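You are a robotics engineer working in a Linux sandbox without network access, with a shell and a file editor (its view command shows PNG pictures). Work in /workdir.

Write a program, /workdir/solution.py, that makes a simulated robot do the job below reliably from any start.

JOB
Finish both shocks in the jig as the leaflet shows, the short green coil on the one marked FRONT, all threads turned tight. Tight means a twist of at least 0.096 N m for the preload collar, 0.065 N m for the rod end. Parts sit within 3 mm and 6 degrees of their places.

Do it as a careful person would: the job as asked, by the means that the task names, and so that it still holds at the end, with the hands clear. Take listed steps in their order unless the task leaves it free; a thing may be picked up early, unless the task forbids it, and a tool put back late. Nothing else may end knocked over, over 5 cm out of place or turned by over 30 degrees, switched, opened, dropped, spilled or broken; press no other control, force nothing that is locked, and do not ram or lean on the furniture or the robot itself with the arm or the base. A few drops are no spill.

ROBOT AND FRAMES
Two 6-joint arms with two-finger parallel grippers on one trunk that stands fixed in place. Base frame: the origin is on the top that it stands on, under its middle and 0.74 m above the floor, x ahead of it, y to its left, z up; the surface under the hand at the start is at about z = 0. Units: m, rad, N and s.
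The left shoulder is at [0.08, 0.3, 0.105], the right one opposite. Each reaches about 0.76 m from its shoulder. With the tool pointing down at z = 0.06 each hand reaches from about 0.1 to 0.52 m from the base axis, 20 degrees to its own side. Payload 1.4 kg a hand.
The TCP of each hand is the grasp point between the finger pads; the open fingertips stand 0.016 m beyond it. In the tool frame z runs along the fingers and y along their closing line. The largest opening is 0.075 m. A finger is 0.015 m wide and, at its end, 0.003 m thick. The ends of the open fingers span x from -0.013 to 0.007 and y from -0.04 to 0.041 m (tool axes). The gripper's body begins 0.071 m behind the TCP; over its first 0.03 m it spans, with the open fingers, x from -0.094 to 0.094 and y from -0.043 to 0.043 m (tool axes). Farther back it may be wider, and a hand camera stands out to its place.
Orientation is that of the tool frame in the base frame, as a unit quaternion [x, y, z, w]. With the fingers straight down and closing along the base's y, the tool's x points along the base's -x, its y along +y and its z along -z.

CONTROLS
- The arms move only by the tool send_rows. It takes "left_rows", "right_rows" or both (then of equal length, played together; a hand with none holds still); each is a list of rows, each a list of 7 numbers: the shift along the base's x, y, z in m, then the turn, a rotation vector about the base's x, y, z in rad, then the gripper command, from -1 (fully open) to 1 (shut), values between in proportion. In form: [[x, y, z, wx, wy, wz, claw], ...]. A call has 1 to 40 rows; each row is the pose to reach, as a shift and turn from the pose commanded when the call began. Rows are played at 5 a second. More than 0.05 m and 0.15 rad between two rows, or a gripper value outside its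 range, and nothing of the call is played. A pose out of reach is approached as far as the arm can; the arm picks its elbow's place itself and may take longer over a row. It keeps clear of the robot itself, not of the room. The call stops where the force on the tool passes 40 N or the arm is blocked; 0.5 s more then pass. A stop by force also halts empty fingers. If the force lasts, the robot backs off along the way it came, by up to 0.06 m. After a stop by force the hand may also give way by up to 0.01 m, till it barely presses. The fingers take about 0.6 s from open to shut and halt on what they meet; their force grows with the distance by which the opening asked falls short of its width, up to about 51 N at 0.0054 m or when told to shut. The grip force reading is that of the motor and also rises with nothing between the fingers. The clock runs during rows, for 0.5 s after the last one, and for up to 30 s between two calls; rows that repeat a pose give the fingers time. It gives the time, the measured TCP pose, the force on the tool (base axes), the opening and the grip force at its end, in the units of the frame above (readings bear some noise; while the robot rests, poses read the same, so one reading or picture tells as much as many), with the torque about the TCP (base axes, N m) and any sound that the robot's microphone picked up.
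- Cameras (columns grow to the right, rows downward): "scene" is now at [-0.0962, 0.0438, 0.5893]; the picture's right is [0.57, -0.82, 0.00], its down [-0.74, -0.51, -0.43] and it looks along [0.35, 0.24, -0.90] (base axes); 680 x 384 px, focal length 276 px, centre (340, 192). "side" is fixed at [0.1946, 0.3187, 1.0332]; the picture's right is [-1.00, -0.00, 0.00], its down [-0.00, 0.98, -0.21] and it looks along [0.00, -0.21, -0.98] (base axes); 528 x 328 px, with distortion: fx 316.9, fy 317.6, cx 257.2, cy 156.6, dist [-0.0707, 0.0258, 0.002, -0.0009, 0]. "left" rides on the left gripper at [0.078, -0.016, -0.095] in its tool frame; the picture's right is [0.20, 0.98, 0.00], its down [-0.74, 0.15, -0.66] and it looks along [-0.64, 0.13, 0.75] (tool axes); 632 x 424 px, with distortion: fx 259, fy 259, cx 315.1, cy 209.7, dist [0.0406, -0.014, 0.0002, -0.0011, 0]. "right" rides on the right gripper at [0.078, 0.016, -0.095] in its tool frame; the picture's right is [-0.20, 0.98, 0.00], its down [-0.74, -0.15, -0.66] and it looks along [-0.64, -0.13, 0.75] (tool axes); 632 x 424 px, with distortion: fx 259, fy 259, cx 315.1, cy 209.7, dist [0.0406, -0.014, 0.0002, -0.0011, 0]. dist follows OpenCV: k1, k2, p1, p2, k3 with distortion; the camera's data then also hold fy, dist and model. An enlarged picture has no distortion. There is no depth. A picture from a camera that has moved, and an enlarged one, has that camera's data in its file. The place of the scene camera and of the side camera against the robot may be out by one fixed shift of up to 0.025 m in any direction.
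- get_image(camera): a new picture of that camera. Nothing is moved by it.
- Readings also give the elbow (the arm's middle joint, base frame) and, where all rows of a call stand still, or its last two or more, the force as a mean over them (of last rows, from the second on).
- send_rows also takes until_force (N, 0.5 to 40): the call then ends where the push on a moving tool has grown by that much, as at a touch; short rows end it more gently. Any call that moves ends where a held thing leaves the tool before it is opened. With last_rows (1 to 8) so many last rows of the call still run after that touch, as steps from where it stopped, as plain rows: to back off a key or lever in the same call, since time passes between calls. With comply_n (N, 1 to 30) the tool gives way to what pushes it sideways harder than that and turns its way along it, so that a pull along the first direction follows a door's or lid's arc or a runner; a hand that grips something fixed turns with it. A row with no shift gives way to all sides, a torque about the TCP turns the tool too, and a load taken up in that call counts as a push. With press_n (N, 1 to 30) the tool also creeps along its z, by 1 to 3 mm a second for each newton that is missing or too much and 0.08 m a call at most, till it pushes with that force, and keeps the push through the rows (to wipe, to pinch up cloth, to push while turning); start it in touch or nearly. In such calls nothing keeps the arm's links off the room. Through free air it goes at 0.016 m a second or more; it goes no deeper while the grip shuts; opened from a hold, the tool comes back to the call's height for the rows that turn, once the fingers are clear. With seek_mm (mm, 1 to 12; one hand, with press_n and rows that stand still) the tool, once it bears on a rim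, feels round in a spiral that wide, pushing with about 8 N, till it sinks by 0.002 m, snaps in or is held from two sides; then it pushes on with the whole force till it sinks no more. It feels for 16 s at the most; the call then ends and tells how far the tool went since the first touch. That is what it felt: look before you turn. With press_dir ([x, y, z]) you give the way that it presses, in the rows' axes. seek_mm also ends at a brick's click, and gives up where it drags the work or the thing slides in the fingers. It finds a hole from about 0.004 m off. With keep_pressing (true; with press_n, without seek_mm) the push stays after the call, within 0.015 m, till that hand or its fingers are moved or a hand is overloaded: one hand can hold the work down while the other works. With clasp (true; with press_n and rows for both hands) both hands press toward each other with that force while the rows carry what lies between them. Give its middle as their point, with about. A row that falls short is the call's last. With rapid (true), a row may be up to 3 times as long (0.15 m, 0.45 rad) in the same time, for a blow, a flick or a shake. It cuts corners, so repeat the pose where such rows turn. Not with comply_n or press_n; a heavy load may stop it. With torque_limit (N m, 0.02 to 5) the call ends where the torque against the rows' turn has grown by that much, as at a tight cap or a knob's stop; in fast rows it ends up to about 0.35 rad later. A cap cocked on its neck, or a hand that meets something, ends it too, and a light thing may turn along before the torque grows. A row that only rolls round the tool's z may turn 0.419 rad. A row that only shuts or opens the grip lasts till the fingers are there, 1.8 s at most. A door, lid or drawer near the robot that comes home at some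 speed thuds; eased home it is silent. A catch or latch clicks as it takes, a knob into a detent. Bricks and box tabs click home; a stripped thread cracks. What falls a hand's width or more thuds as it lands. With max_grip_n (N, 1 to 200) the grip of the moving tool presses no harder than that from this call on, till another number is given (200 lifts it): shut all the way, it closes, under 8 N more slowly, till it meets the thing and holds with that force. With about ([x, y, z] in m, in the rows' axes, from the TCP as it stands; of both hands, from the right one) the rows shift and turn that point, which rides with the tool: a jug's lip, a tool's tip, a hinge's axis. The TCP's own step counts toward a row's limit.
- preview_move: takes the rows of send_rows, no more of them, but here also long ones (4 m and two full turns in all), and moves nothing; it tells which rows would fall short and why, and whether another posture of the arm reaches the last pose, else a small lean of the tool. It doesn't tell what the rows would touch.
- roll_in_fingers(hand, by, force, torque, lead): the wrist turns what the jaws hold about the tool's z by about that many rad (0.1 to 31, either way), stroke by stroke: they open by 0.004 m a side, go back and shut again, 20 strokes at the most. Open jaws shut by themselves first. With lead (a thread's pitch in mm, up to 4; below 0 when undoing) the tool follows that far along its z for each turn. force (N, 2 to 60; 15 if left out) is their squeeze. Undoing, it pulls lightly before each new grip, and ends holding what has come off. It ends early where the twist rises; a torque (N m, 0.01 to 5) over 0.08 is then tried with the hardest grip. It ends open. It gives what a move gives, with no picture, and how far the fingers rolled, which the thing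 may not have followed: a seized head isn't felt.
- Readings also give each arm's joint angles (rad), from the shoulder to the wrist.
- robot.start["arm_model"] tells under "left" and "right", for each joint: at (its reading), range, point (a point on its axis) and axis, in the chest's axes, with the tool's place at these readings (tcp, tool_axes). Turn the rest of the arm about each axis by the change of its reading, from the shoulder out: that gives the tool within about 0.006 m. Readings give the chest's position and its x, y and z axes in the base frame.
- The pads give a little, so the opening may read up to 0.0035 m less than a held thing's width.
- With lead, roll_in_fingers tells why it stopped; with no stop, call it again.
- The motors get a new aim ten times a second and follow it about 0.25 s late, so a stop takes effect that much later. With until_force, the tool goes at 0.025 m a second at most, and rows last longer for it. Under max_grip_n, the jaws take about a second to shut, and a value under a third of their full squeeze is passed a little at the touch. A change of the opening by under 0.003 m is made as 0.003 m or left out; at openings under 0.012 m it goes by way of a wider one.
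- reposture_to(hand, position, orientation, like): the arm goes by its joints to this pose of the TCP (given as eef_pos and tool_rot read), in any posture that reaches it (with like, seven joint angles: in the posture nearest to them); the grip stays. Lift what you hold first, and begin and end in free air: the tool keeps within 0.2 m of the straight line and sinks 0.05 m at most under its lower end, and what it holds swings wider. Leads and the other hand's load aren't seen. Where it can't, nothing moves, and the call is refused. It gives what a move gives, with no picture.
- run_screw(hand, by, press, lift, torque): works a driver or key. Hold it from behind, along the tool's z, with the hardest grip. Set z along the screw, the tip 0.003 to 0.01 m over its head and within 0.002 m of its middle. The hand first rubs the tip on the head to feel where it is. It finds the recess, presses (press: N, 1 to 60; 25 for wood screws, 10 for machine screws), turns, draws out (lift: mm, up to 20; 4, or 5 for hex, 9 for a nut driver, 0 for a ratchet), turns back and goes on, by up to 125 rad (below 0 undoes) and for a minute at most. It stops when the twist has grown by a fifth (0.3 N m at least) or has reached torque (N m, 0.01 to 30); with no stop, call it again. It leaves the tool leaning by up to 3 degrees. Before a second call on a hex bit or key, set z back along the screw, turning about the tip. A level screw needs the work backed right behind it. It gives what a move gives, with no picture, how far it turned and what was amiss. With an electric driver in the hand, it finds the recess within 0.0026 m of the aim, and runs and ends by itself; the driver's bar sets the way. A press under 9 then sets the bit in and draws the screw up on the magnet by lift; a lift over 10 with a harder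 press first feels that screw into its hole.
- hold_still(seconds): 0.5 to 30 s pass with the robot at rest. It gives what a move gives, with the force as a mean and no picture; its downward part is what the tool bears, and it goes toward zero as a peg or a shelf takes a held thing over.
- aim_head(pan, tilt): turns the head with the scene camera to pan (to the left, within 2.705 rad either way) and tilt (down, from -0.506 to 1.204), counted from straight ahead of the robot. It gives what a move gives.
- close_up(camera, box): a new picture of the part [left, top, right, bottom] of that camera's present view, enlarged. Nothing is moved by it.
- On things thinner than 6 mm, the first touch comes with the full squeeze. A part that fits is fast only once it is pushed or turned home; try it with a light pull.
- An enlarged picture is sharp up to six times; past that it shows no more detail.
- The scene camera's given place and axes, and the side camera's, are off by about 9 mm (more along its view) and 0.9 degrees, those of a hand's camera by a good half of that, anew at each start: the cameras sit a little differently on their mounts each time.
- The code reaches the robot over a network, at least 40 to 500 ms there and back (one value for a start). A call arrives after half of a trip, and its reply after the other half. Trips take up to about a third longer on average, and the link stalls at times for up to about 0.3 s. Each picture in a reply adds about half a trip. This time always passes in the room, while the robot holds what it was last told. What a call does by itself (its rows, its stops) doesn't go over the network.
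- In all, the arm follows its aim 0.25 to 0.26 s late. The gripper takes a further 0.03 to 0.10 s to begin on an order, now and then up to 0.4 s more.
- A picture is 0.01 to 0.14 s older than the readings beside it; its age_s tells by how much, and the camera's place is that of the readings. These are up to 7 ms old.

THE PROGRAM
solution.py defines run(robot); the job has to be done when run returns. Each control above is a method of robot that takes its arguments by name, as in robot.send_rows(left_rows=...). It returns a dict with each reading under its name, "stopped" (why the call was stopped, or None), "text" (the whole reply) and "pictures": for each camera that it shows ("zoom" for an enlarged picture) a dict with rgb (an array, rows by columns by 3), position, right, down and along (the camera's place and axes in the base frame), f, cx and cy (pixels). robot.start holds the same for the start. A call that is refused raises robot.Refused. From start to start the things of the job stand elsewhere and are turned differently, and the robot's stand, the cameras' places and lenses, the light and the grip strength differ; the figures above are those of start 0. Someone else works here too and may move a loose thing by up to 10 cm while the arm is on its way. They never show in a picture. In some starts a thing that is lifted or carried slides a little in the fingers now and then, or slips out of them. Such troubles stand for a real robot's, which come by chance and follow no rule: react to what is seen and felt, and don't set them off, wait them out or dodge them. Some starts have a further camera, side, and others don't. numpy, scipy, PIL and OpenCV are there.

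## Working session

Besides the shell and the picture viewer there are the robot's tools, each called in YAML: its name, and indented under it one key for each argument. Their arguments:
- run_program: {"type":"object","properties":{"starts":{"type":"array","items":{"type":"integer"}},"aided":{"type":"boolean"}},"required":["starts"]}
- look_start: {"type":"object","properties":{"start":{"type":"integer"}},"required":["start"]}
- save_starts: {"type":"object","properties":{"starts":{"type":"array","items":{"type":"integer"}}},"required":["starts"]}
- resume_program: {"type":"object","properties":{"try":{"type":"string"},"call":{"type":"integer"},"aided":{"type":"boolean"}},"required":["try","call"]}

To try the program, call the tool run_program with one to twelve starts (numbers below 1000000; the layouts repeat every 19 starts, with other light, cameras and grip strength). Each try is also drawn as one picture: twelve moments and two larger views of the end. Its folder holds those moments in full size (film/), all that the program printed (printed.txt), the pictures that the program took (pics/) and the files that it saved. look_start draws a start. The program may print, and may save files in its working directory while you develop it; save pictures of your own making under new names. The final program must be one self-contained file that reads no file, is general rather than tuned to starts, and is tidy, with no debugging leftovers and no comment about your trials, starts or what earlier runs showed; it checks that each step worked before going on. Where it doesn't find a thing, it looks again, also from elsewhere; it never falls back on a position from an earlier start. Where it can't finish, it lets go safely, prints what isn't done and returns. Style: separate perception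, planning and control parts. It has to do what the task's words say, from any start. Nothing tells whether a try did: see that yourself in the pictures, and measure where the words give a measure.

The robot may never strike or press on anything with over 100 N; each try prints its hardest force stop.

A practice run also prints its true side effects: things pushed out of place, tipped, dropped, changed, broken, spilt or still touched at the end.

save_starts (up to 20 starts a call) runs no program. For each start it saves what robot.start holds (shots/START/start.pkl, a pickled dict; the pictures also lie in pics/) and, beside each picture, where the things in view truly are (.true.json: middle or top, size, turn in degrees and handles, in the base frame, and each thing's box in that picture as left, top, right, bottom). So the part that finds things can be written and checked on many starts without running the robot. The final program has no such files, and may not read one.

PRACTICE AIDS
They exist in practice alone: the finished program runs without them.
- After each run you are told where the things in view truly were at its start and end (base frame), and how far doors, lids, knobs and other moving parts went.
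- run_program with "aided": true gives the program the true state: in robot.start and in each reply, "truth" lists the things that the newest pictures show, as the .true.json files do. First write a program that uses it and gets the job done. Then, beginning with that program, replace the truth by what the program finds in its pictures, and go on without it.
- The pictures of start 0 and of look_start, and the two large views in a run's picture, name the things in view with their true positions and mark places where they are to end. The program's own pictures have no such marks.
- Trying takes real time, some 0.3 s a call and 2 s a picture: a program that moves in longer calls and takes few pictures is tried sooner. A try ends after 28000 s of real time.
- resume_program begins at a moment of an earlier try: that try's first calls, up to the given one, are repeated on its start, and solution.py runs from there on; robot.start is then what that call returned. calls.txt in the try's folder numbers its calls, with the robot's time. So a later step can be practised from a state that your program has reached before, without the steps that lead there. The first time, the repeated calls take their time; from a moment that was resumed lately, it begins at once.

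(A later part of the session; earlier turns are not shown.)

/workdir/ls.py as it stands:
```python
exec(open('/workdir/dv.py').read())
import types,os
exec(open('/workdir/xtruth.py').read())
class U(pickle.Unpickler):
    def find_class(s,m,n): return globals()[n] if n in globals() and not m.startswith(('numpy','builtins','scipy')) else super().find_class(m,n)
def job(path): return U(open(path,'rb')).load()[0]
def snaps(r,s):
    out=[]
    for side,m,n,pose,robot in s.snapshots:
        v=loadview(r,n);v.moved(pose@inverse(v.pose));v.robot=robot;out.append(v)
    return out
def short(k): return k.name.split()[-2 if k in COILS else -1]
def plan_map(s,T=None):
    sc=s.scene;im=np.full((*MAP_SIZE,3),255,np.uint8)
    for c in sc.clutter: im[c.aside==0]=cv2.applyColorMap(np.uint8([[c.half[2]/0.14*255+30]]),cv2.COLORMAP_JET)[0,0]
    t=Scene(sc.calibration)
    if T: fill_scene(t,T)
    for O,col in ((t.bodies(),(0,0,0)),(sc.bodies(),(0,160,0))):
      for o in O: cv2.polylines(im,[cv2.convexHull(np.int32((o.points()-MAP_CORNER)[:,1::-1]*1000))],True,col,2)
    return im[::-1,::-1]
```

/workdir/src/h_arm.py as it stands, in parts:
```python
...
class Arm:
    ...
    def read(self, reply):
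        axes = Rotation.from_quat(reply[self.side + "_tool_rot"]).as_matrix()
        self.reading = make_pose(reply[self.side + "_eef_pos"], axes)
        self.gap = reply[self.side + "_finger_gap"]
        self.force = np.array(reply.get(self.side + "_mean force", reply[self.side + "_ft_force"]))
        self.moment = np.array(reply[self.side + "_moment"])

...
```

```bash
cd /workdir && cat src/h_arm.py; sed -n 1,200p src/i_job.py
```

```text
# =============================================================================
# Control: one arm
# =============================================================================

FRICTION_LAG = np.array([4.0, 4.5, 4.5, 6.0, 6.0, 5.0]) / 1000
DITHER = np.array([1, -0.85, 0.7, -0.6, 0.5, -0.4, 0.3, -0.15, 0])


def camera_pose(picture):
    axes = np.c_[picture["right"], picture["down"], picture["along"]]
    return make_pose(picture["position"], Rotation.from_matrix(axes).as_matrix())


class Camera:
    """Takes enlarged pictures of chosen points."""

    def __init__(self, robot, name):
        self.robot, self.name = robot, name
        self.full = robot.start["pictures"][name]
        self.grey = table_grey(self.full["rgb"])

    def frame(self, pose, points):
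        """The box of the full picture that holds the points; the whole picture without points."""
        size = np.array(self.full["rgb"].shape[1::-1])
        if points is None:
            return [0, 0, int(size[0]), int(size[1])]
        local = transform(inverse(pose), points)
        pixels = self.full["f"] * local[:, :2] / np.maximum(local[:, 2:], 0.01) + (self.full["cx"], self.full["cy"])
        low, high = np.clip(pixels.min(0), 0, size), np.clip(pixels.max(0), 0, size)
        half = size / 2 * max(((high - low) / size).max(), 1 / 6)
        middle = np.clip((low + high) / 2, half, size - half)
        return [int(value) for value in np.r_[middle - half, middle + half]]

    def take(self, pose, points=None):
        return self.robot.close_up(camera=self.name, box=self.frame(pose, points))["pictures"]["zoom"]


def table_grey(rgb):
    """The colour of the table: the median of the picture's greyish pixels that are not dark."""
    pixels = rgb[::3, ::3].reshape(-1, 3).astype(float)
    brightness = pixels.max(1)
    greyish = (np.ptp(pixels, axis=1) <= 0.3 * brightness) & (brightness >= 0.45 * np.percentile(brightness, 90))
    return np.maximum(np.median(pixels[greyish] if greyish.any() else pixels, axis=0), 1)


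class Arm:
    """Moves one arm in true joint angles and poses, allowing for its errors and its friction."""

    def __init__(self, robot, side):
        self.robot, self.side = robot, side
        self.kinematics = Kinematics(robot.start["arm_model"][side], np.round(robot.start["chest position"], 3))
        self.camera = Camera(robot, side)
        self.read(robot.start)
        self.model = HandModel(self.kinematics, inverse(self.reading) @ camera_pose(self.camera.full))
        self.command = self.reading
        self.opening = MAX_GAP
        self.held = self.pick = None

    def read(self, reply):
        axes = Rotation.from_quat(reply[self.side + "_tool_rot"]).as_matrix()
        self.reading = make_pose(reply[self.side + "_eef_pos"], axes)
        self.gap = reply[self.side + "_finger_gap"]
        self.force = np.array(reply.get(self.side + "_mean force", reply[self.side + "_ft_force"]))
        self.moment = np.array(reply[self.side + "_moment"])

    @property
    def motors(self):
        return self.kinematics.joints(self.reading)

    @property
    def joints(self):
        motors = self.motors
        return motors + self.model.offsets(motors)

    @property
    def pose(self):
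        return self.kinematics.pose(self.joints)

    def to_motors(self, joints):
        return joints - self.model.offsets(joints - self.model.errors[6:12])

    def margin(self, joints):
        return self.kinematics.margin(joints - self.model.errors[6:12])

    def solve(self, poses, slack=0.0):
        joints = self.kinematics.joints(np.asarray(poses))
        if np.min(self.margin(joints)) < -slack:
            raise Setback("out of reach")
        return joints

    def send(self, motor_rows, **options):
        """Play motor angles, one row each unless a step is too long for one."""
        motor_rows = np.clip(motor_rows, self.kinematics.lower + 0.002, self.kinematics.upper - 0.002)
        poses = [self.command]
        for goal in self.kinematics.pose(motor_rows):
            poses += straight(poses[-1], goal, 0.048, 0.148)[1:]
        for first in range(1, len(poses), 40):
            batch = poses[first:first + 40]
            rows = [[*difference(pose, self.command).tolist(), float(1 - 2 * self.opening / MAX_GAP)] for pose in batch]
            try:
                reply = self.robot.send_rows(**{self.side + "_rows": rows}, **options)
            except self.robot.Refused as refusal:
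                raise Setback(f"the move was refused: {refusal}") from None
            self.read(reply)
            self.command = batch[-1]
            if reply["stopped"] or "out of reach" in reply["text"]:
                short = difference(self.command, self.reading)
                self.command = self.reading
                if reply["stopped"] or norm(short[:3]) > 10 * MM or norm(short[3:]) > 0.05:
                    raise Setback(reply["stopped"] or "out of reach")

    def rows_through(self, corners, speed=1.0):
        """Motor rows from the present command through true joint angles, easing in and out."""
        path = np.array([self.kinematics.joints(self.command)] + [self.to_motors(q) for q in corners])
        path = np.vstack([np.linspace(a, b, 12, endpoint=False) for a, b in zip(path, path[1:])] + [path[-1]])
        poses = self.kinematics.pose(path)
        effort = np.max([np.linalg.norm(np.diff(poses[:, :3, 3], axis=0), axis=1) / 0.04,
                         np.linalg.norm(np.diff(poses[:, :3, :3], axis=0), axis=(1, 2)) / np.sqrt(2) / 0.14,
                         np.abs(np.diff(path, axis=0)).max(1) / 0.2], axis=0)
        progress = np.r_[0, np.cumsum(effort)] / speed
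        count = int(progress[-1]) + 2
        pace = np.r_[0.5, np.ones(count - 2), 0.4]
        stations = np.cumsum(pace) / pace.sum() * progress[-1]
        return np.array([np.interp(stations, progress, column) for column in path.T]).T

    def travel(self, corners, speed=1.0):
        rows = self.rows_through(corners, speed)
        self.send(np.vstack([rows, rows[-1]]))

    def rows_along(self, poses):
        """Motor rows to each pose after the first, ahead by the lag that friction causes."""
        motors = np.array([self.to_motors(q) for q in self.solve(poses, slack=0.1)])
        return motors[1:] + FRICTION_LAG * np.tanh(np.diff(motors, axis=0) / 0.001)

    def follow(self, poses, **options):
        self.send(self.rows_along([self.pose, *poses]), **options)

    def line(self, *corners, step=10 * MM):
        self.follow([pose for a, b in zip((self.pose, *corners), corners) for pose in straight(a, b, step, 0.12)[1:]])

    def rise(self, height):
        """Go straight up by this much, or as far as the arm reaches."""
        poses = np.array(straight(self.pose, moved(self.pose, height * Z), 10 * MM, 1)[1:])
        reachable = np.logical_and.accumulate(self.margin(self.kinematics.joints(poses)) > -0.03)
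        if reachable.any():
            self.follow(poses[reachable])

    def settle(self, goal, tolerance=0.8 * MM, tries=3):
        """Go to a pose close by, and shake the joints free of their friction until the tool is there."""
        motors = self.to_motors(self.solve(goal, slack=0.1))
        shake = motors + 2.2 * np.outer(DITHER, FRICTION_LAG * (1, 1, -1, 1, -1, 1))
        for _ in range(tries):
            self.send(np.vstack([self.rows_along(straight(self.pose, goal, 8 * MM, 0.1))[:-1], shake]))
            error = difference(self.reading, self.command)
            self.command = moved(self.command, *(0.7 * np.clip(error, -0.006, 0.006)).reshape(2, 3))
            if norm(error[:3]) < tolerance:
                break

    def grip(self, opening, force=None):
        """Move the fingers; a part that turns between them as they shut may stop them once."""
        self.opening, options = opening, {} if force is None else {"max_grip_n": force}
        for _ in range(2):
            with contextlib.suppress(Setback):
                self.send([self.kinematics.joints(self.command)] * 2, **options)
                break

    def release(self):
        self.held = None
        self.grip(min(self.gap + 12 * MM, MAX_GAP))

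    def look(self, points=None):
        """An enlarged picture of the points from this hand's camera."""
        picture = self.camera.take(self.model.camera(self.motors), points)
        self.reading = camera_pose(picture) @ inverse(self.model.nominal_mount)
        return self.locate(View(picture, None, self.camera.grey))

    def locate(self, view):
        """Give a view that was just taken the camera's pose, and tell it what the hand hides."""
        view.pose = self.model.camera(self.motors)
        view.hidden = placed(finger_shape(self.gap) + PALM, self.pose)
        return view


# =============================================================================
# Control: moving about and looking
# =============================================================================

SWEEP = [  # outward azimuth, the three pitch joints and the opening of the fingers
    (0.35, -0.3, 1.5, 1.68, MAX_GAP), (-0.25, -0.3, 1.5, 1.68, 0.074), (-0.85, -0.3, 1.5, 1.68, MAX_GAP),
    (-1.4, -0.3, 1.5, 1.68, MAX_GAP), (-1.0, -0.2, 1.1, 1.68, MAX_GAP), (-0.55, -0.2, 1.1, 1.68, MAX_GAP),
    (-0.1, -0.2, 1.1, 1.68, 0.06), (0.35, -0.2, 1.1, 1.68, 0.045)]
SEATED = {COLLAR: 1.5 * MM, GREEN_COIL: 5 * MM, ORANGE_COIL: 5 * MM, CUP: 4 * MM, ROD_END: 1.8 * MM}
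FINGERS_IN_VIEW = MM * np.array([(x, y, z) for x, z in ((7, 25), (0, -35)) for y in (-50, 50)])


class Workplace:
    """Both arms in the scene: moves them round what is known, and keeps that up to date."""

    def __init__(self, robot):
        self.robot = robot
        self.arms = [Arm(robot, side) for side in ("left", "right")]
        self.calibration = Calibration([arm.model for arm in self.arms])
        self.scene = Scene(self.calibration)
        self.planner = Planner(self.scene, self.arms)
        self.snapshots = []

    def drive(self, arm, joints):
        if np.abs(joints - arm.joints).max() > 0.03:
            space = self.planner.space(arm, max(arm.gap, arm.opening), arm.held, other_parked=False)
            arm.travel(space.route(arm.joints, joints))

    def park(self, arm):
        self.drive(arm, self.planner.parked(arm))

    def go(self, arm, pose):
        joints = arm.solve(pose)
        self.park(self.planner.other(arm))
        self.drive(arm, joints)

    def visit(self, target, arms, earlier, ignore=None):
        """Bring the camera of one of the arms to a view of the target; gives that arm, or None."""
        views = {arm: self.planner.vantage(arm, target, earlier, ignore) for arm in arms}
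        arm = max(arms, key=lambda each: views[each][0])
        score, joints = views[arm]
        with contextlib.suppress(Setback):
            if score > -np.inf:
                self.park(self.planner.other(arm))
                arm.opening = MAX_GAP
                self.drive(arm, joints)
                return arm
        return None

    def snapshot(self, arm):
        """A wide view, and the bodies of the robot that it may show."""
        other, view = self.planner.other(arm), arm.look()
        robot = limbs(other.kinematics, other.joints) + limbs(arm.kinematics, arm.joints)[:3]
        self.snapshots.append((arm, arm.motors, view, robot))
        return view, robot

    def survey(self):
        """Look over the table: find the jig, learn the arms' errors, and map the parts and what is in the way."""
        scene = self.scene
        for arm in self.arms:
            arm.travel([self.planner.parked(arm)])
        if not any(self.sweep(offset) for offset in (0, -0.3, -0.15)):
            raise Setback("the jig was not found")
        for arm in self.arms:
            for visits in range(9):
                earlier = [motors for model, motors, *_ in self.calibration.sightings if model is arm.model]
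                if (visits < 4 or len(earlier) < 8) and self.visit(transform(scene.jig, 0.05 * Z), [arm], earlier):
                    self.add_sighting(*self.sight_jig(arm, scene.jig))
        views = [view.moved(arm.model.camera(motors) @ inverse(view.pose)) for arm, motors, view, _ in self.snapshots]
        scene.furniture = [Obstacle(pose @ make_pose(-0.02 * Z), (*half, 0.02), doubt=3 * MM)
                           for pose, half in find_sheets(views, scene.jig)]
        self.search(scene.jig[:3, 3], 0.3, 22)
        masks = [covered(view, [each.points() for each in scene.bodies() + robot], 3) for *_, view, robot in self.snapshots]
        scene.clutter = [Clutter(*layer) for layer in find_clutter([view for *_, view, _ in self.snapshots], masks)]
        scene.floor, scene.limits[0] = -1, 0.62

    def sweep(self, offset):
        """Swing each arm over the table, well above it, and take pictures; tells whether the jig was found."""
        sightings = []
        for arm in self.arms:
            finger_views, outward = [], np.sign(arm.kinematics.base[1])
            for azimuth, *pitches, opening in SWEEP:
                arm.opening = opening
                self.drive(arm, np.r_[outward * (azimuth + offset), pitches, 0, 0])
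                fit = find_jig(self.snapshot(arm)[0])
                if fit.support > 0.5:
                    sightings.append(self.sight_jig(arm, fit.pose))
                if opening < MAX_GAP:
                    finger_views.append((arm.look(transform(arm.pose, FINGERS_IN_VIEW)), arm.gap))
            self.calibration.add_fingers(arm.model, fit_fingers(finger_views, arm.model.nominal_mount))
            self.park(arm)
        for sighting in sorted(sightings, key=lambda each: -each[-1].support * each[-1].count):
            self.add_sighting(*sighting)
        return self.scene.jig is not None

    @staticmethod
    def sight_jig(arm, pose):
        view = arm.look(transform(pose, cube(0.07 * Z, np.array([0.04, 0.09, 0.085]))))
        return arm.model, arm.motors, view.pose, find_jig(view)

    def add_sighting(self, model, motors, camera, fit):
        off = np.zeros(6) if self.scene.jig is None else difference(fit.pose, self.scene.jig)
        if fit.support > 0.6 and fit.count > 80 and norm(off[:3]) < 0.08 and norm(off[3:]) < 0.4:
            self.calibration.add_jig(model, motors, camera, fit)

    def search(self, centre, spread, looks):
        """Look for the missing parts from one place after another, first within about spread of the centre."""
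        scene, coverage = self.scene, Coverage(centre, spread, self.scene.screens())
        earlier, hints = [], []
        for attempt in range(2 * looks):
            if not scene.missing() or len(earlier) == looks:
                break
            hints = [hint for hint in hints if hint.kind in scene.missing() and hint.kind is not CUP]
            target = hints.pop().centre if hints and attempt % 2 else coverage.next_target()
            arm = self.visit(target, self.arms, earlier)
            if arm:
                earlier.append(arm.joints)
                view, robot = self.snapshot(arm)
                coverage.mark(view, covered(view, [each.points() for each in scene.bodies() + robot], 10))
                for kind in scene.missing():
                    hints += self.examine(arm, view, kind, scene.screens() + robot)

    def examine(self, arm, view, kind, screens):
        """Look closely at what may be parts of this kind, and note those that are; gives the doubtful ones."""
        scene, doubtful = self.scene, []
        for guess, *_ in guess_parts(view, kind, screens):
            if kind in scene.missing() and scene.is_new(kind, guess) and norm(guess[:3, 3] - view.eye) < SIGHT:
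                close_up = arm.look(surroundings(kind, guess, (25 if kind is ROD_END else 18) * MM))
                fits = list(recognise(close_up, kind, screens, placed(JIG, scene.jig)))
                doubtful += [] if fits else [Part(kind, guess)]
                for fit in fits:
                    if scene.is_new(kind, fit.pose):
                        scene.add(kind, fit.pose)
        return doubtful

    def take_bearing(self, arm):
        """Look at the jig to learn where the hand truly is; tells whether it was made out."""
        jig = self.scene.jig
        view = arm.look(transform(jig, cube(0.075 * Z, np.array([0.025, 0.07, 0.075]))))
        shape, covers = JIG + self.scene.mounted_shape(COLLAR), placed(self.scene.mounted_shape(*COILS, CUP, ROD_END), jig)
        covers += placed(arm.held.kind.shape, arm.pose @ arm.held.pose) if arm.held else []
        fit = best_fit(fit_shape([view], shape, jig, belief(3 * MM, 0.015), covers, reaches)
                       for reaches in ((10, 6, 3, 3), (28, 18, 10, 6, 3, 3)))
        if fit.support < 0.4 or fit.count < 40:
            return False
        self.calibration.add_jig(arm.model, arm.motors, view.pose, fit)
        return True

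    def inspect(self, arm, kind, starts, doubt, on_table=False):
        """The pose of a part that should have about one of these poses; None if it is not made out."""
        view = arm.look(surroundings(kind, starts[0], (16 if on_table else 12) * MM))
        others = placed(JIG + self.scene.mounted_shape(*{COLLAR, CUP} - {kind}), self.scene.jig)
        fit = fit_part(view, kind, starts, doubt, 0.15, others)
        if on_table and fit.support < 0.7:
            found = recognise(view, kind, self.scene.screens(), others)
            fit = best_fit([fit, *(each for each in found if self.scene.is_new(kind, each.pose))])
        if kind in COILS and fit.pose[:3, 2] @ starts[0][:3, 2] < 0:
            fit.pose = end_for_end(kind, fit.pose)
        return fit.pose if fit.support > 0.55 and fit.count > 30 else None

    def check_hold(self, arm):
        """See how the part sits in the fingers now; tells whether it was made out."""
        if arm.gap < 5 * MM:
            raise Setback("the fingers are empty")
        kind, pose = arm.held.kind, arm.pose @ arm.held.pose
        tilted = [moved(pose, turn=angle * arm.pose[:3, 1], about=transform(arm.pose, 10 * MM * Z))
                  for angle in (-0.6, -0.3, 0.3, 0.6)]
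        for starts, doubt in ([pose], 2 * MM), ([*nearby(pose), *tilted], 5 * MM):
            seen = self.inspect(arm, kind, starts, doubt)
            if seen is not None:
                arm.held.pose = inverse(arm.pose) @ seen
                return True
        return False

    def measure(self, kind, shock):
        """How far above its seat a mounted part is, as seen from up to three places; None if it isn't seen."""
        seat, earlier = self.scene.on_axis(shock, shock.seats[kind]), []
        starts = seat @ spun(np.arange(6 if kind is ROD_END else 1) * np.pi / 6)
        heights = []
        for _ in range(3):
            arm = self.visit(transform(self.scene.jig @ shock.frame, 0.06 * Z), self.arms, earlier, shock)
            if arm:
                earlier.append(arm.joints)
                self.take_bearing(arm)
                seen = self.inspect(arm, kind, starts, np.array([0.7, 0.7, 4]) * MM)
                heights += [] if seen is None else [seen[2, 3] - seat[2, 3]]
                if heights and abs(heights[-1]) < SEATED[kind]:
                    break
        return min(heights, key=abs, default=None)


def surroundings(kind, pose, margin):
    """Points that lie about that margin outside a part."""
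    return np.vstack(np.vstack(hulls(placed(kind.shape, pose)))[:, None] + margin * np.r_[np.eye(3), -np.eye(3)])


def nearby(pose):
    return [pose] + [moved(pose, side * 6 * MM * way) for way in (X, Y, Z) for side in (-1, 1)]
```

```bash
cd /workdir && sed -n 201,530p src/i_job.py
```

```text
# =============================================================================
# Control: threading a part on and screwing it down
# =============================================================================


class Threading:
    """Lowers the held part onto a shock, and feels for the way on."""

    def __init__(self, place, arm, shock, heading):
        self.place, self.arm, self.shock, self.heading = place, arm, shock, heading
        self.part = arm.held
        self.mouth = shock.tip if self.part.kind in (CUP, ROD_END) else shock.body_top + 2 * MM

    def tool(self, height, aside=0 * X):
        goal = moved(self.place.scene.on_axis(self.shock, height), aside, self.heading * Z)
        return goal @ inverse(square_hold(self.part.pose))

    @property
    def level(self):
        return (self.arm.pose @ self.part.pose)[2, 3]

    def wriggle(self, top, bottom, radius, rows, aside=0 * X):
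        """Go down in a spiral that widens to the radius and closes again."""
        radii = radius * np.minimum(np.linspace(0.3, 1.3, rows), np.linspace(4, 0, rows)).clip(0, 1)
        self.arm.follow([self.tool(height, aside + size * AROUND[3 * i % len(AROUND)])
                         for i, (height, size) in enumerate(zip(np.linspace(top, bottom, rows), radii))])

    def aim(self):
        self.place.take_bearing(self.arm)
        if not self.place.check_hold(self.arm):
            self.give_up("can't be made out in the fingers")

    def give_up(self, reason):
        self.arm.pick.direct = False
        raise Setback(f"the {self.part.kind.name} {reason}")

    def touch(self, aside):
        """Lower the part onto the mouth, and tell the level at which it stays."""
        if self.level < self.mouth + 4 * MM:
            self.arm.rise(self.mouth + 7 * MM - self.level)
        self.arm.settle(self.tool(self.mouth + 5 * MM, aside))
        self.arm.line(self.tool(self.mouth - 7 * MM, aside), step=2 * MM)
        return self.level

    def is_on(self, rim):
        """A rod end sinks from its rim by about 3 mm onto the tip; beside the shaft it sinks further, onto the cup."""
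        if self.part.kind is not ROD_END:
            return self.level < self.mouth - 4 * MM
        aside = (self.arm.pose @ self.part.pose - self.place.scene.on_axis(self.shock, 0))[:2, 3]
        return 1.5 * MM < rim - self.level < 4.2 * MM and norm(aside) < 4.5 * MM

    def find_the_way_on(self):
        sideways = 2 * MM * rotation(self.heading * Z) @ Y
        for aside in (0 * X, *2.5 * MM * AROUND[[8, 0, 4, 12]]):
            self.arm.settle(self.tool(self.mouth + 7 * MM), 2 * MM, 2)
            self.aim()
            rim = max(self.touch(aside + side * sideways) for side in ((1, -1) if self.part.kind is ROD_END else (0,)))
            for radius in (3 * MM, 5.5 * MM):
                if not self.is_on(rim):
                    self.wriggle(self.mouth - 7 * MM, self.mouth - 10 * MM, radius, 24, aside)
                if self.is_on(rim):
                    return
            self.arm.rise(self.mouth + 7 * MM - self.level)
        self.give_up("does not go on")

    def run(self):
        arm, kind, above = self.arm, self.part.kind, self.shock.tip + 14 * MM
        self.place.go(arm, self.tool(above))
        self.aim()
        arm.line(self.tool(above - 4 * MM))
        try:
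            self.find_the_way_on()
            self.wriggle(self.level, release_height(kind, self.shock), 0.7 * MM, 12)
            self.place.scene.mounted[self.shock].append(kind)
            arm.release()
        finally:
            arm.rise(above - self.level)


class Screwing:
    """Screws a mounted part down stroke by stroke, until it bears well more than the twist that is asked.

    A collar has to bear it from the start of a stroke, so that a hand that meets something is not mistaken for it.
    """

    TIGHT = 0.2

    def __init__(self, place, kind, shock, plan):
        self.place, self.kind, self.shock, self.plan, self.arm = place, kind, shock, plan, plan.arm
        self.opening = 2 * kind.radius + 10 * MM
        self.force, self.least_gap, self.turns = (45, 24 * MM, 4) if kind is COLLAR else (35, 5 * MM, 6)

    def poses(self, headings):
        return self.place.planner.turning_poses(self.shock, self.plan.height, self.plan.pitch, headings)

    def way_in(self):
        return self.place.planner.way_in(self.shock, self.plan.height, self.plan.pitch, [self.plan.entry])[0]

    @property
    def heading(self):
        middle = self.plan.headings.mean()
        return middle + difference(self.arm.pose, self.poses([middle])[0])[5]

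    def turn(self, heading, step=0.135, **options):
        self.arm.follow(self.poses(np.linspace(self.heading, heading, 2 + int(abs(heading - self.heading) / step))[1:]),
                        **options)

    def bears_twist(self):
        """Turn on slowly by a little, and tell whether the part stands against that."""
        with contextlib.suppress(Setback):
            self.turn(self.heading - 5 * DEG, 1.5 * DEG)
        return self.arm.moment[2] > self.TIGHT and self.arm.gap > self.least_gap

    def stroke(self):
        """Grip the part and turn it by one stroke; tells whether it came tight."""
        arm = self.arm
        arm.grip(0, self.force)
        if arm.gap < self.least_gap:
            raise Setback(f"the {self.kind.name} is not on its thread")
        with contextlib.suppress(Setback):
            self.turn(self.plan.headings[-1], torque_limit=0.25)
            if arm.moment[2] < self.TIGHT:
                return False
        return self.bears_twist()

    def run(self):
        arm, plan = self.arm, self.plan
        arm.opening = self.opening
        self.place.go(arm, self.way_in()[0])
        self.place.take_bearing(arm)
        arm.settle(self.way_in()[0], 2 * MM, 2)
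        arm.line(*self.way_in()[1:])
        try:
            for stroke in range(int(2 * np.pi * (self.turns + 2) / plan.sweep) + 1):
                self.turn(plan.headings[0])
                if stroke % 5 == 0:
                    self.place.take_bearing(arm)
                    arm.settle(self.poses(plan.headings[:1])[0], 1.2 * MM, 2)
                if self.stroke() and (self.kind is ROD_END or plan.headings[0] - self.heading < 40 * DEG):
                    return
                arm.grip(self.opening)
            raise Setback(f"the {self.kind.name} does not come tight")
        finally:
            arm.grip(self.opening)
            self.turn(plan.entry)
            arm.line(*self.way_in()[::-1])


# =============================================================================
# Control: the steps of the job
# =============================================================================

GRIP_FORCES = {COLLAR: 30, GREEN_COIL: 20, ORANGE_COIL: 20, CUP: 35, ROD_END: 45}
STEPS = [(list(shock.seats)[step], shock) for step in range(4) for shock in SHOCKS]


class Job(Workplace):
    def __init__(self, robot):
        super().__init__(robot)
        self.done = []
        self.lost_at = None

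    def take(self, pick):
        """Take a loose part as planned and lift it, unless it turns out to lie otherwise than was thought."""
        arm, kind, tool, seen = pick.arm, pick.part.kind, pick.tool, pick.pose
        centre = pick.part.centre
        arm.opening = pick.opening
        self.go(arm, moved(tool, pick.lift * Z))
        self.scene.parts.remove(pick.part)
        self.lost_at = centre
        for lift in (pick.lift, pick.lift - 8 * MM, 12 * MM):
            arm.settle(moved(tool, lift * Z), 2 * MM, 2)
            seen = self.inspect(arm, kind, nearby(seen)[:5 if lift == pick.lift else 1], 5 * MM, on_table=True)
            if seen is None:
                raise Setback(f"the {kind.name} is not where it was")
            shift, turn = Part(kind, seen).centre - centre, swing(pick.pose[:3, 2], seen[:3, 2])
            if norm(shift * (1, 1, 0.5)) > 12 * MM or norm(turn) > 0.2:
                self.scene.add(kind, seen)
                arm.rise(pick.lift - lift)
                return
            tool = moved(pick.tool, shift, turn, centre)
        arm.settle(tool)
        arm.held, arm.pick = Part(kind, inverse(arm.pose) @ seen), pick
        arm.grip(0, GRIP_FORCES[kind])
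        self.lost_at = None
        arm.line(moved(tool, HOVER * Z), step=7 * MM)
        self.check_hold(arm)

    def set_down(self, arm, shock):
        """Put the held part on a free place of the table, where it can be taken again for the shock."""
        tool, kind = self.planner.relay(arm, shock), arm.held.kind
        self.go(arm, moved(tool, HOVER * Z))
        self.check_hold(arm)
        tool = moved(tool, -lowest_point(kind, tool @ arm.held.pose) * Z)
        arm.settle(moved(tool, 6 * MM * Z), 2 * MM, 2)
        arm.line(moved(tool, -2 * MM * Z), step=3 * MM)
        part = Part(kind, arm.pose @ arm.held.pose)
        self.scene.add(kind, moved(resting_pose(kind, part.pose, 1), part.centre * (1, 1, 0)))
        arm.release()
        arm.rise(lift_over(part, tool))

    def set_upright(self, arm):
        """Turn the held ring over and let go of it low above a free place; tells whether there was room."""
        tool = self.planner.righting(arm)
        if tool is not None:
            self.go(arm, tool)
            self.lost_at = tool[:3, 3]
            arm.release()
        return tool is not None

    def fetch(self, kind, shock):
        """Take the part of this kind that suits the shock best, or else a part that is in the way."""
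        def best_pick(slack=0.0):
            picks = [self.planner.pick(part, shock, slack) for part in self.scene.loose(kind)]
            return max(filter(None, picks), key=lambda each: each.score, default=None)

        pick = best_pick() or self.planner.blocker(shock, best_pick) or best_pick(3 * MM) or best_pick(7 * MM)
        if pick is None:
            self.lost_at = self.scene.loose(kind)[0].centre
            self.scene.parts = [part for part in self.scene.parts if part.kind is not kind]
            raise Setback(f"there is no way to take the {kind.name}")
        self.take(pick)

    def tighten(self, kind, shock):
        """Screw the part tight, or take away a loose part that is in the way; tells whether it is tight."""
        def roomy():
            return getattr(self.planner.strokes(kind, shock), "sweep", 0) > 55 * DEG

        pick = None if roomy() else self.planner.blocker(shock, roomy)
        plan = self.planner.strokes(kind, shock)
        if pick:
            self.take(pick)
        elif plan:
            Screwing(self, kind, shock, plan).run()
        else:
            raise Failure(f"there is no room to turn the {kind.name}")
        return pick is None

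    def advance(self, kind, shock):
        """Do whatever comes next for this step; tells whether the part should now be in its place."""
        scene, wanted = self.scene, kind not in self.scene.mounted[shock]
        arm = next((each for each in self.arms if each.held), None)
        if arm:
            usable = wanted and arm.held.kind is kind and arm.pick.direct
            score, heading = self.planner.mounting(arm, kind, arm.held.pose, shock) if usable else (-1, None)
            if score > 0:
                Threading(self, arm, shock, heading).run()
            elif not (arm.pick.part.is_overturned and self.set_upright(arm)):
                self.set_down(arm, shock)
        elif self.lost_at is not None:
            centre, self.lost_at = self.lost_at, None
            self.search(centre, 0.12, 8)
        elif wanted and not scene.loose(kind):
            self.search(scene.jig[:3, 3], 0.4, 30)
            if not scene.loose(kind):
                raise Failure(f"no {kind.name} was found")
        elif wanted:
            self.fetch(kind, shock)
        else:
            return kind not in (COLLAR, ROD_END) or self.tighten(kind, shock)
        return False

    def confirm(self, kind, shock):
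        """Tells whether the part is seen in its place; if it isn't on the shock at all, it counts as lost."""
        height = self.measure(kind, shock)
        if height is None:
            self.scene.mounted[shock].remove(kind)
            self.lost_at = self.scene.on_axis(shock, 0)[:3, 3]
        return height is not None and abs(height) < SEATED[kind]

    def recover(self):
        """After a setback: note where it came, and lift the hands clear."""
        for arm in self.arms:
            self.planner.mishaps.append(arm.pose)
            if arm.held:
                arm.grip(0)
                if arm.gap < 5 * MM:
                    self.lost_at = arm.pose[:3, 3]
                    arm.release()
            if self.planner.space(arm, arm.gap, arm.held).clearance(arm.joints[None])[0] < 15 * MM or arm.pose[2, 3] < 0.1:
                arm.rise(30 * MM)

    def complete(self, kind, shock):
        troubled = False
        for _ in range(30):
            try:
                if troubled:
                    self.recover()
                    if kind in self.scene.mounted[shock]:
                        self.confirm(kind, shock)
                    troubled = False
                if self.advance(kind, shock) and self.confirm(kind, shock):
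                    return
            except Setback as setback:
                print(f"{shock.name} {kind.name}: {setback}; trying again")
                troubled = True
        raise Failure(f"the {kind.name} could not be fitted")

    def assemble(self):
        self.survey()
        for step in STEPS:
            self.complete(*step)
            self.done.append(step)

    def withdraw(self):
        """Set down whatever is still held, and take the hands clear."""
        for arm in sorted(self.arms, key=lambda each: each.held is None) * 2:
            try:
                if arm.held:
                    self.set_down(arm, FRONT)
                self.park(arm)
            except Setback:
                with contextlib.suppress(Setback):
                    self.recover()


def run(robot):
    job = Job(robot)
    try:
        job.assemble()
    except (Failure, Setback) as trouble:
        print(f"Stopped: {trouble}.")
    finally:
        job.withdraw()
    left = [f"{shock.name} {kind.name}" for kind, shock in STEPS if (kind, shock) not in job.done]
    print(f"Not done: {', '.join(left)}." if left else "Both shocks are finished.")
```

```bash
cd /workdir && for s in 44 45 51 53; do echo == $s; grep -n "FLIP\|set_upright\| take " runs/031_start$s/log.txt | cut -c1-220; done; cat lg.sh; cat xjob.py x7.py xtruth.py devtail.py | cut -c1-260
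```

```text
== 44
48:91 > take Pick(left spring cup<[ 362.5 -133.3    0.1] z[-0.01  0.    1.  ]> 4.22 th40 w37 True) t=100
59:106 set_upright left -> <[ 348.8 -130.9   45. ] z[ 0.59 -0.22 -0.77]>
60:FLIP False <[ 348.8 -130.9   45. ] z[ 0.59 -0.22 -0.77]>
82:    s.take(pick); a = pick.arm; a.held.pose = end_for_end(kind, a.held.pose); log('FLIP', s.set_upright(a), fmt(a.pose)); s.search(s.lost_at, .12, 8); s.lost_at = None
== 45
52:91 > take Pick(left spring cup<[152.3 -56.7   0.8] z[0.01 0.01 1.  ]> 4.26 th40 w37 True) t=95
64:104 set_upright left -> <[154.6 -50.7  52.2] z[-0.33 -0.56 -0.76]>
65:FLIP False <[154.6 -50.7  52.2] z[-0.33 -0.56 -0.76]>
87:    s.take(pick); a = pick.arm; a.held.pose = end_for_end(kind, a.held.pose); log('FLIP', s.set_upright(a), fmt(a.pose)); s.search(s.lost_at, .12, 8); s.lost_at = None
== 51
86:128 > take Pick(left spring cup<[ 121.  -143.6    1.1] z[0.01 0.01 1.  ]> 4.25 th40 w37 True) t=160
99:146 set_upright left -> <[268.5 218.1 120. ] z[ 0.17 -0.97 -0.17]>
100:FLIP True <[268.5 218.1 120. ] z[ 0.17 -0.97 -0.17]>
104:FLIPPED [spring cup<[161.5 -89.1   0.2] z[ 0.   -0.01  1.  ]>, spring cup<[269.6 267.5   0.1] z[-0.01 -0.    1.  ]>] [([0.279, 0.21, 0.119], 121), ([0.174, -0.086, 0.006], 0)]
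105:149 > take Pick(left spring cup<[161.5 -89.1   0.2] z[ 0.   -0.01  1.  ]> 4.22 th40 w37 True) t=201
117:163 set_upright left -> <[160.6 -78.8  49.4] z[-0.12 -0.63 -0.77]>
118:FLIP False <[160.6 -78.8  49.4] z[-0.12 -0.63 -0.77]>
141:    s.take(pick); a = pick.arm; a.held.pose = end_for_end(kind, a.held.pose); log('FLIP', s.set_upright(a), fmt(a.pose)); s.search(s.lost_at, .12, 8); s.lost_at = None
== 53
61:113 > take Pick(left spring cup<[ 205.4 -101.8    0.1] z[-0.01 -0.01  1.  ]> 4.22 th40 w37 True) t=141
74:127 set_upright left -> <[262.2 279.8 121.6] z[ 0.76  0.63 -0.17]>
75:FLIP True <[262.2 279.8 121.6] z[ 0.76  0.63 -0.17]>
97:FLIPPED [spring cup<[ 141.5 -255.1    2. ] z[0.   0.01 1.  ]>] [([0.153, -0.253, 0.006], 0), ([0.213, 0.232, 0.014], 90)]
#!/bin/bash
# lg.sh run_start [from to]
f=/workdir/runs/$1/log.txt
if [ -z "$2" ]; then grep -E ' > (take|set_down|recover|search)|SETBACK|!!|measure|END|Error' $f | grep -v 'torque grew' | sed 's/preload //g; s/short //g; s/long //g; s/spring //g; s/  */ /g; s/; the commanded pose.*//' | cut -c1-130
else awk -v a=$2 -v b=$3 '{n=($1=="!!")?$2:$1} n>=a&&n<=b' $f | sed 's/preload //g; s/short //g; s/long //g; s/spring //g; s/  */ /g' | cut -c1-${W:-170}; fi
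def fmt(x):
    if isinstance(x, np.ndarray) and x.shape == (4, 4): return '<%s z%s>' % ((x[:3, 3] * 1000).round(1), x[:3, 2].round(3))
    if isinstance(x, Fit): return 'Fit(%.2f,%d,%s)' % (x.support, x.count, fmt(x.pose))
    if isinstance(x, Pick): H = inverse(x.tool) @ x.pose; return 'Pick(%s %s %.2f th%d w%d %s)' % (x.arm.side, fmt(x.part), x.score, np.arctan2(-H[0, 2], -H[2, 2]) / DEG, x.opening * 1000, x.direct)
    if isinstance(x, Part): return x.kind.name + fmt(x.pose)
    if isinstance(x, Strokes): return 'Strokes(%s p%d %s)' % (x.arm.side, x.pitch / DEG, x.headings[[0, -1]] / DEG)
    if isinstance(x, float): return '%.4f' % x
    if isinstance(x, (list, tuple)): return '[' + ', '.join(map(fmt, x[:9])) + ']'
    return getattr(x, 'name', getattr(x, 'side', str(x)[:40]))
DEPTH = [0]
def traced(owner, name, before=False, args=True, after=None):
    f = getattr(owner, name) if owner else globals()[name]
    def g(*a, **k):
        A = ' '.join(map(fmt, a[1:None if args is True else 2])) if args else ''
        if before: log(' ' * DEPTH[0] + '%d > %s %s' % (Spy.n, name, A), 't=%.0f' % (Spy.last or {}).get('time_s', 0))
        DEPTH[0] += 1
        try: r = f(*a, **k)
        except Setback as e: log(' ' * DEPTH[0] + '%d SETBACK in %s: %s' % (Spy.n, name, e)); raise
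        finally: DEPTH[0] -= 1
        if not before: log(' ' * DEPTH[0] + '%d %s %s -> %s' % (Spy.n, name, A, after(*a) if after else fmt(r)))
        return r
    if owner: setattr(owner, name, g)
    else: globals()[name] = g
def armstate(a, *_): return 'lag %s j%s F%s M%s gap %.1f' % ((difference(a.reading, a.command)[:3] * 1000).round(1), ((a.kinematics.joints(a.command) - a.motors) * 1000).round().astype(int), a.force.round(1), a.moment, a.gap * 1000) + (' part ' + fmt(a.pose @ 
for n in ('take', 'set_down', 'tighten', 'recover', 'complete', 'search'): traced(Job, n, True)
traced(Threading, 'run', True); traced(Screwing, 'run', True); traced(Workplace, 'measure'); traced(Planner, 'strokes'); traced(Screwing, 'stroke'); traced(Screwing, 'bears_twist')
traced(None, 'fit_part', args=1); traced(None, 'fit_fingers', args=False); traced(Workplace, 'visit', args=1); traced(Calibration, 'add_jig', args=False, after=lambda s, h, q, c, f: fmt(f) + str((h.play * 1000).round(1)))
traced(Workplace, 'check_hold', after=lambda s, a: fmt(a.held) + str(true_things(a.held.kind.name, a.pose[:3, 3]) or '')[:40])
traced(Arm, 'follow', args=False, after=armstate); traced(Arm, 'settle', args=False, after=lambda a, g, *_: str((difference(a.pose, g) * SC).round(1)))
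def save(job, name):
    job.snapshots = [s if isinstance(s[0], str) else (s[0].side, s[1], s[2].n, s[2].pose, s[3]) for s in job.snapshots]; log('SAVE', name, Spy.n); pickle.dump((job, Spy.n), open(name + '.pkl', 'wb'))
def restore(robot, path):
    s, Spy.n = pickle.load(open('/workdir/runs/' + path + '.pkl', 'rb')); s.robot = robot
    for a in s.arms: a.robot = a.camera.robot = robot
    return s
def overlay(view, shapes, name):
    img = np.clip(view.rgb[..., ::-1] * 140, 0, 255).astype(np.uint8)
    for k, shape in enumerate(shapes):
        P, N, M = visible_edges(view, shape, [x for o in shapes if o is not shape for x in o] + view.hidden, 3 * norm(shape[0][1][:3, 3] - view.eye) / view.focal)
        for u in view.project(P): cv2.circle(img, (int(round(u[0])), int(round(u[1]))), 1, ((0, 255, 0), (255, 0, 255), (0, 255, 255))[k % 3], -1)
    cv2.imwrite(name, img)

_run, _survey, _complete = run, Job.survey, Job.complete
def survey(s): _survey(s); s.T = s.robot.start.get('truth'); save(s, 'survey'); log('PARTS', fmt(s.scene.parts), fmt(s.scene.missing()))
def complete(s, kind, shock): _complete(s, kind, shock); save(s, 'done%d' % len(s.done))
Job.survey, Job.complete = survey, complete
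def run(robot):
    try: _run(Spy(robot))
    except Exception: log(traceback.format_exc()); print('CRASH')
    log('END cpu', time.process_time())
_fp = fit_part
def fit_part(view, kind, *a):
    f = _fp(view, kind, *a); view.fits = getattr(view, 'fits', []) + [(kind.name, f.pose, f.support)]; pickle.dump(view.fits, open(f'views/{view.n:03d}.fit', 'wb')); return f
KINDS = {k.name: k for k in (COLLAR, CUP, ROD_END, GREEN_COIL, ORANGE_COIL)}
def true_jig(T):
    l = min((t for t in T if t['name'] == 'leaflet'), key=lambda t: t['centre'][1])['centre']
    return make_pose([0.305 if l[0] > 0.5 else 0.255, l[1] + 0.51, 0])
def fill_scene(sc, T):
    A = ORIGIN if sc.jig is None else sc.jig @ inverse(true_jig(T)); sc.parts = []; sc.furniture = []
    for t in T:
        P = A @ make_pose(t['centre'], (0, 0, t['yaw'] * DEG)); h = np.array(t['size']) / 2
        if t['name'] == 'leaflet': sc.furniture.append(Obstacle(P @ make_pose((0, -0.096, -0.133), (-0.56, 0, 0)) @ make_pose((0, 0.02, 0.165)), (0.235, 0.02, 0.165), doubt=0.003))
        elif t['name'] in KINDS:
            k = KINDS[t['name']]
            if t['tilt'] > 60: P = P @ make_pose(turn=(t['tilt'] * DEG, 0, 0))
            sc.parts.append(Part(k, P @ make_pose((0, 0, -k.height / 2))))
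        elif t['name'] == 'peg board': sc.furniture += [upright(P, h[:2], -0.01, -0.002)] + [upright(P @ make_pose((*p * MM, 0)), 0.009, -0.01, 0.009) for p in PEG_PLACES]
        else: sc.furniture.append(Obstacle(P, h))

# ---- development scaffolding ----
import pickle, time, os, traceback
np.set_printoptions(precision=2, suppress=True, linewidth=170)
SC = np.array([1000] * 3 + [180 / np.pi] * 3)
LOG = open('log.txt', 'w')
def log(*a): print(*a, file=LOG, flush=True)
class Spy:
    n = 0
    last = None
    truth = None
    def __init__(s, rb): _register(); s.rb = rb; s.start = rb.start; s.Refused = rb.Refused
    def __getattr__(s, name):
        if name.startswith('__'): raise AttributeError(name)
        def f(**k):
            r = getattr(s.rb, name)(**k); Spy.n += 1
            if 'time_s' in r: Spy.last = r
            if 'zoom' in r.get('pictures', {}): cv2.imwrite(f'views/{Spy.n:03d}.png', r['pictures']['zoom']['rgb'][..., ::-1], [cv2.IMWRITE_PNG_COMPRESSION, 1])
            if r.get('truth'): Spy.truth = r['truth']
            odd = [l for l in r['text'].split('\n') if not l.startswith(('time_s', 'left_', 'right_', 'chest', 'head', 'taken')) and 'joints allow' not in l and 'of its own' not in l]
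            if odd or r['stopped']: log('  !!', Spy.n, name, r['stopped'], odd)
            return r
        return f
    def __reduce__(s): return (int, ())
def true_things(name, near):
    T = [t for t in Spy.truth or [] if t['name'] == name]
    if T:
        t = min(T, key=lambda t: norm(np.array(t['centre']) - near)); return t['centre'], t['yaw'], t['tilt'], {k: v for k, v in t.items() if k not in ('name', 'centre', 'yaw', 'tilt', 'box', 'size')}
_look = Arm.look
os.makedirs('views', exist_ok=True)
def look_logged(self, points=None):
    v = _look(self, points); v.n = Spy.n
    pickle.dump(dict(side=self.side, pose=v.pose, tool=self.pose, gap=self.gap, grey=self.camera.grey, f=v.focal, cx=v.centre[0] + .5, cy=v.centre[1] + .5, motors=self.motors), open(f'views/{Spy.n:03d}.pkl', 'wb'))
    return v
Arm.look = look_logged

import sys, types
def _register():
    m = types.ModuleType(__name__); m.__dict__.update(globals()); sys.modules[__name__] = m
Kind.__reduce__ = Shock.__reduce__ = lambda s: [n for n, v in globals().items() if v is s and n.isupper()][0]
```

```bash
cd /workdir && ls runs/031_start51 && sed -n 99,104p runs/031_start51/log.txt | cut -c1-200; cat sh.py; ls runs/031_start51/film | tail -3; grep -i "cup" runs/031_start51/*.txt | grep -v log.txt | head
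```

```text
calls.txt
film
film.png
log.txt
pics
printed.txt
solution.py
survey.pkl
views
146 set_upright left -> <[268.5 218.1 120. ] z[ 0.17 -0.97 -0.17]>
FLIP True <[268.5 218.1 120. ] z[ 0.17 -0.97 -0.17]>
146 > search [0.27 0.22 0.12] 0.1200 8 t=197
 147 visit [0.28 0.23 0.01] -> left
 149 fit_part spring cup -> Fit(0.72,123,<[269.6 267.5  -1.4] z[-0.01 -0.    1.  ]>)
FLIPPED [spring cup<[161.5 -89.1   0.2] z[ 0.   -0.01  1.  ]>, spring cup<[269.6 267.5   0.1] z[-0.01 -0.    1.  ]>] [([0.279, 0.21, 0.119], 121), ([0.174, -0.086, 0.006], 0)]
# sh.py cols scale run:n run:n ...  -> v/a.png, with the logged fit drawn
exec(open('ls.py').read())
import re
ims=[]
for a in sys.argv[3:]:
    r,ns=a.split(':');r='runs/'+r.replace('_','_start')
    for n in map(int,ns.split(',')):
        v=loadview(r,n);im=v.raw[...,::-1].copy()
        if os.path.exists(f'{r}/views/{n:03d}.fit'):
            for name,P,sup in pickle.load(open(f'{r}/views/{n:03d}.fit','rb')): im=draw(v,placed(KINDS[name].shape,P),img=im);a+=' %.2f'%sup
        cv2.putText(im,r[-6:]+':%d'%n,(3,18),0,0.6,(0,255,255),1);ims.append(im)
mont(ims,'v/a.png',int(sys.argv[1]),float(sys.argv[2]))
09_188s.png
10_214s.png
11_241s.png
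```

```bash
cd /workdir && python3 - <<'E'
import cv2,numpy as np
a=cv2.imread('runs/031_start51/views/149.png');b=cv2.imread('runs/031_start51/views/148.png')
print(a.shape,b.shape)
cv2.imwrite('v/a.png',np.hstack([cv2.resize(x,(632,424)) for x in (a,b)]))
E
```

```text
(421, 632, 3) (421, 632, 3)
```

View /workdir/v/a.png

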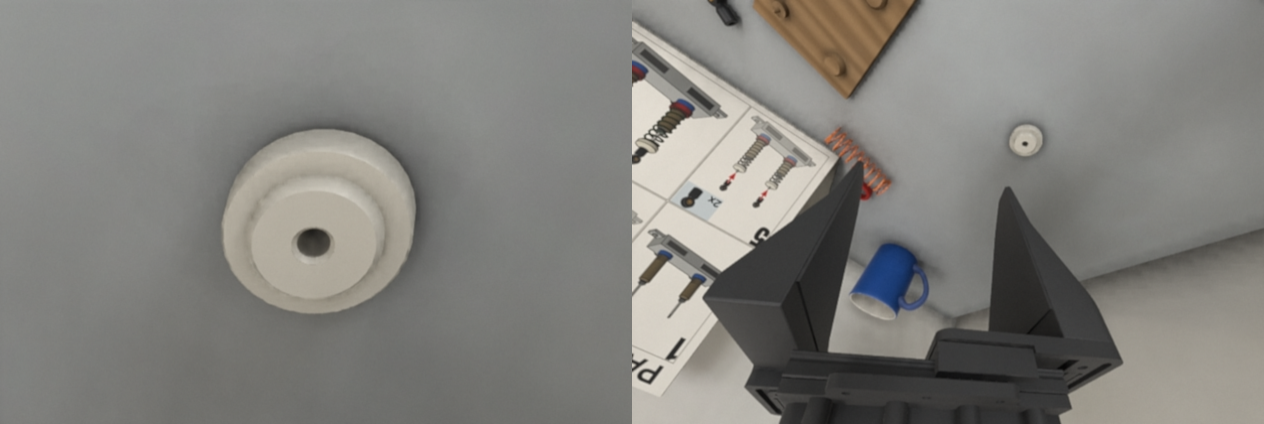

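```bash
cd /workdir && cat ed.py ls.py | cut -c1-240; python3 - <<'E'
exec(open('ed.py').read())
E
```

```text
def sub(path, *pairs):
    s=open(path).read()
    for a,b in zip(pairs[::2],pairs[1::2]):
        assert a in s,(path,a); s=s.replace(a,b)
    open(path,'w').write(s)
def between(path,a,b,new):
    s=open(path).read(); i=s.index(a); j=s.index(b,i) if b else len(s); open(path,'w').write(s[:i]+new+s[j:])
exec(open('/workdir/dv.py').read())
import types,os
exec(open('/workdir/xtruth.py').read())
class U(pickle.Unpickler):
    def find_class(s,m,n): return globals()[n] if n in globals() and not m.startswith(('numpy','builtins','scipy')) else super().find_class(m,n)
def job(path): return U(open(path,'rb')).load()[0]
def snaps(r,s):
    out=[]
    for side,m,n,pose,robot in s.snapshots:
        v=loadview(r,n);v.moved(pose@inverse(v.pose));v.robot=robot;out.append(v)
    return out
def short(k): return k.name.split()[-2 if k in COILS else -1]
def plan_map(s,T=None):
    sc=s.scene;im=np.full((*MAP_SIZE,3),255,np.uint8)
    for c in sc.clutter: im[c.aside==0]=cv2.applyColorMap(np.uint8([[c.half[2]/0.14*255+30]]),cv2.COLORMAP_JET)[0,0]
    t=Scene(sc.calibration)
    if T: fill_scene(t,T)
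    for O,col in ((t.bodies(),(0,0,0)),(sc.bodies(),(0,160,0))):
      for o in O: cv2.polylines(im,[cv2.convexHull(np.int32((o.points()-MAP_CORNER)[:,1::-1]*1000))],True,col,2)
    return im[::-1,::-1]
```

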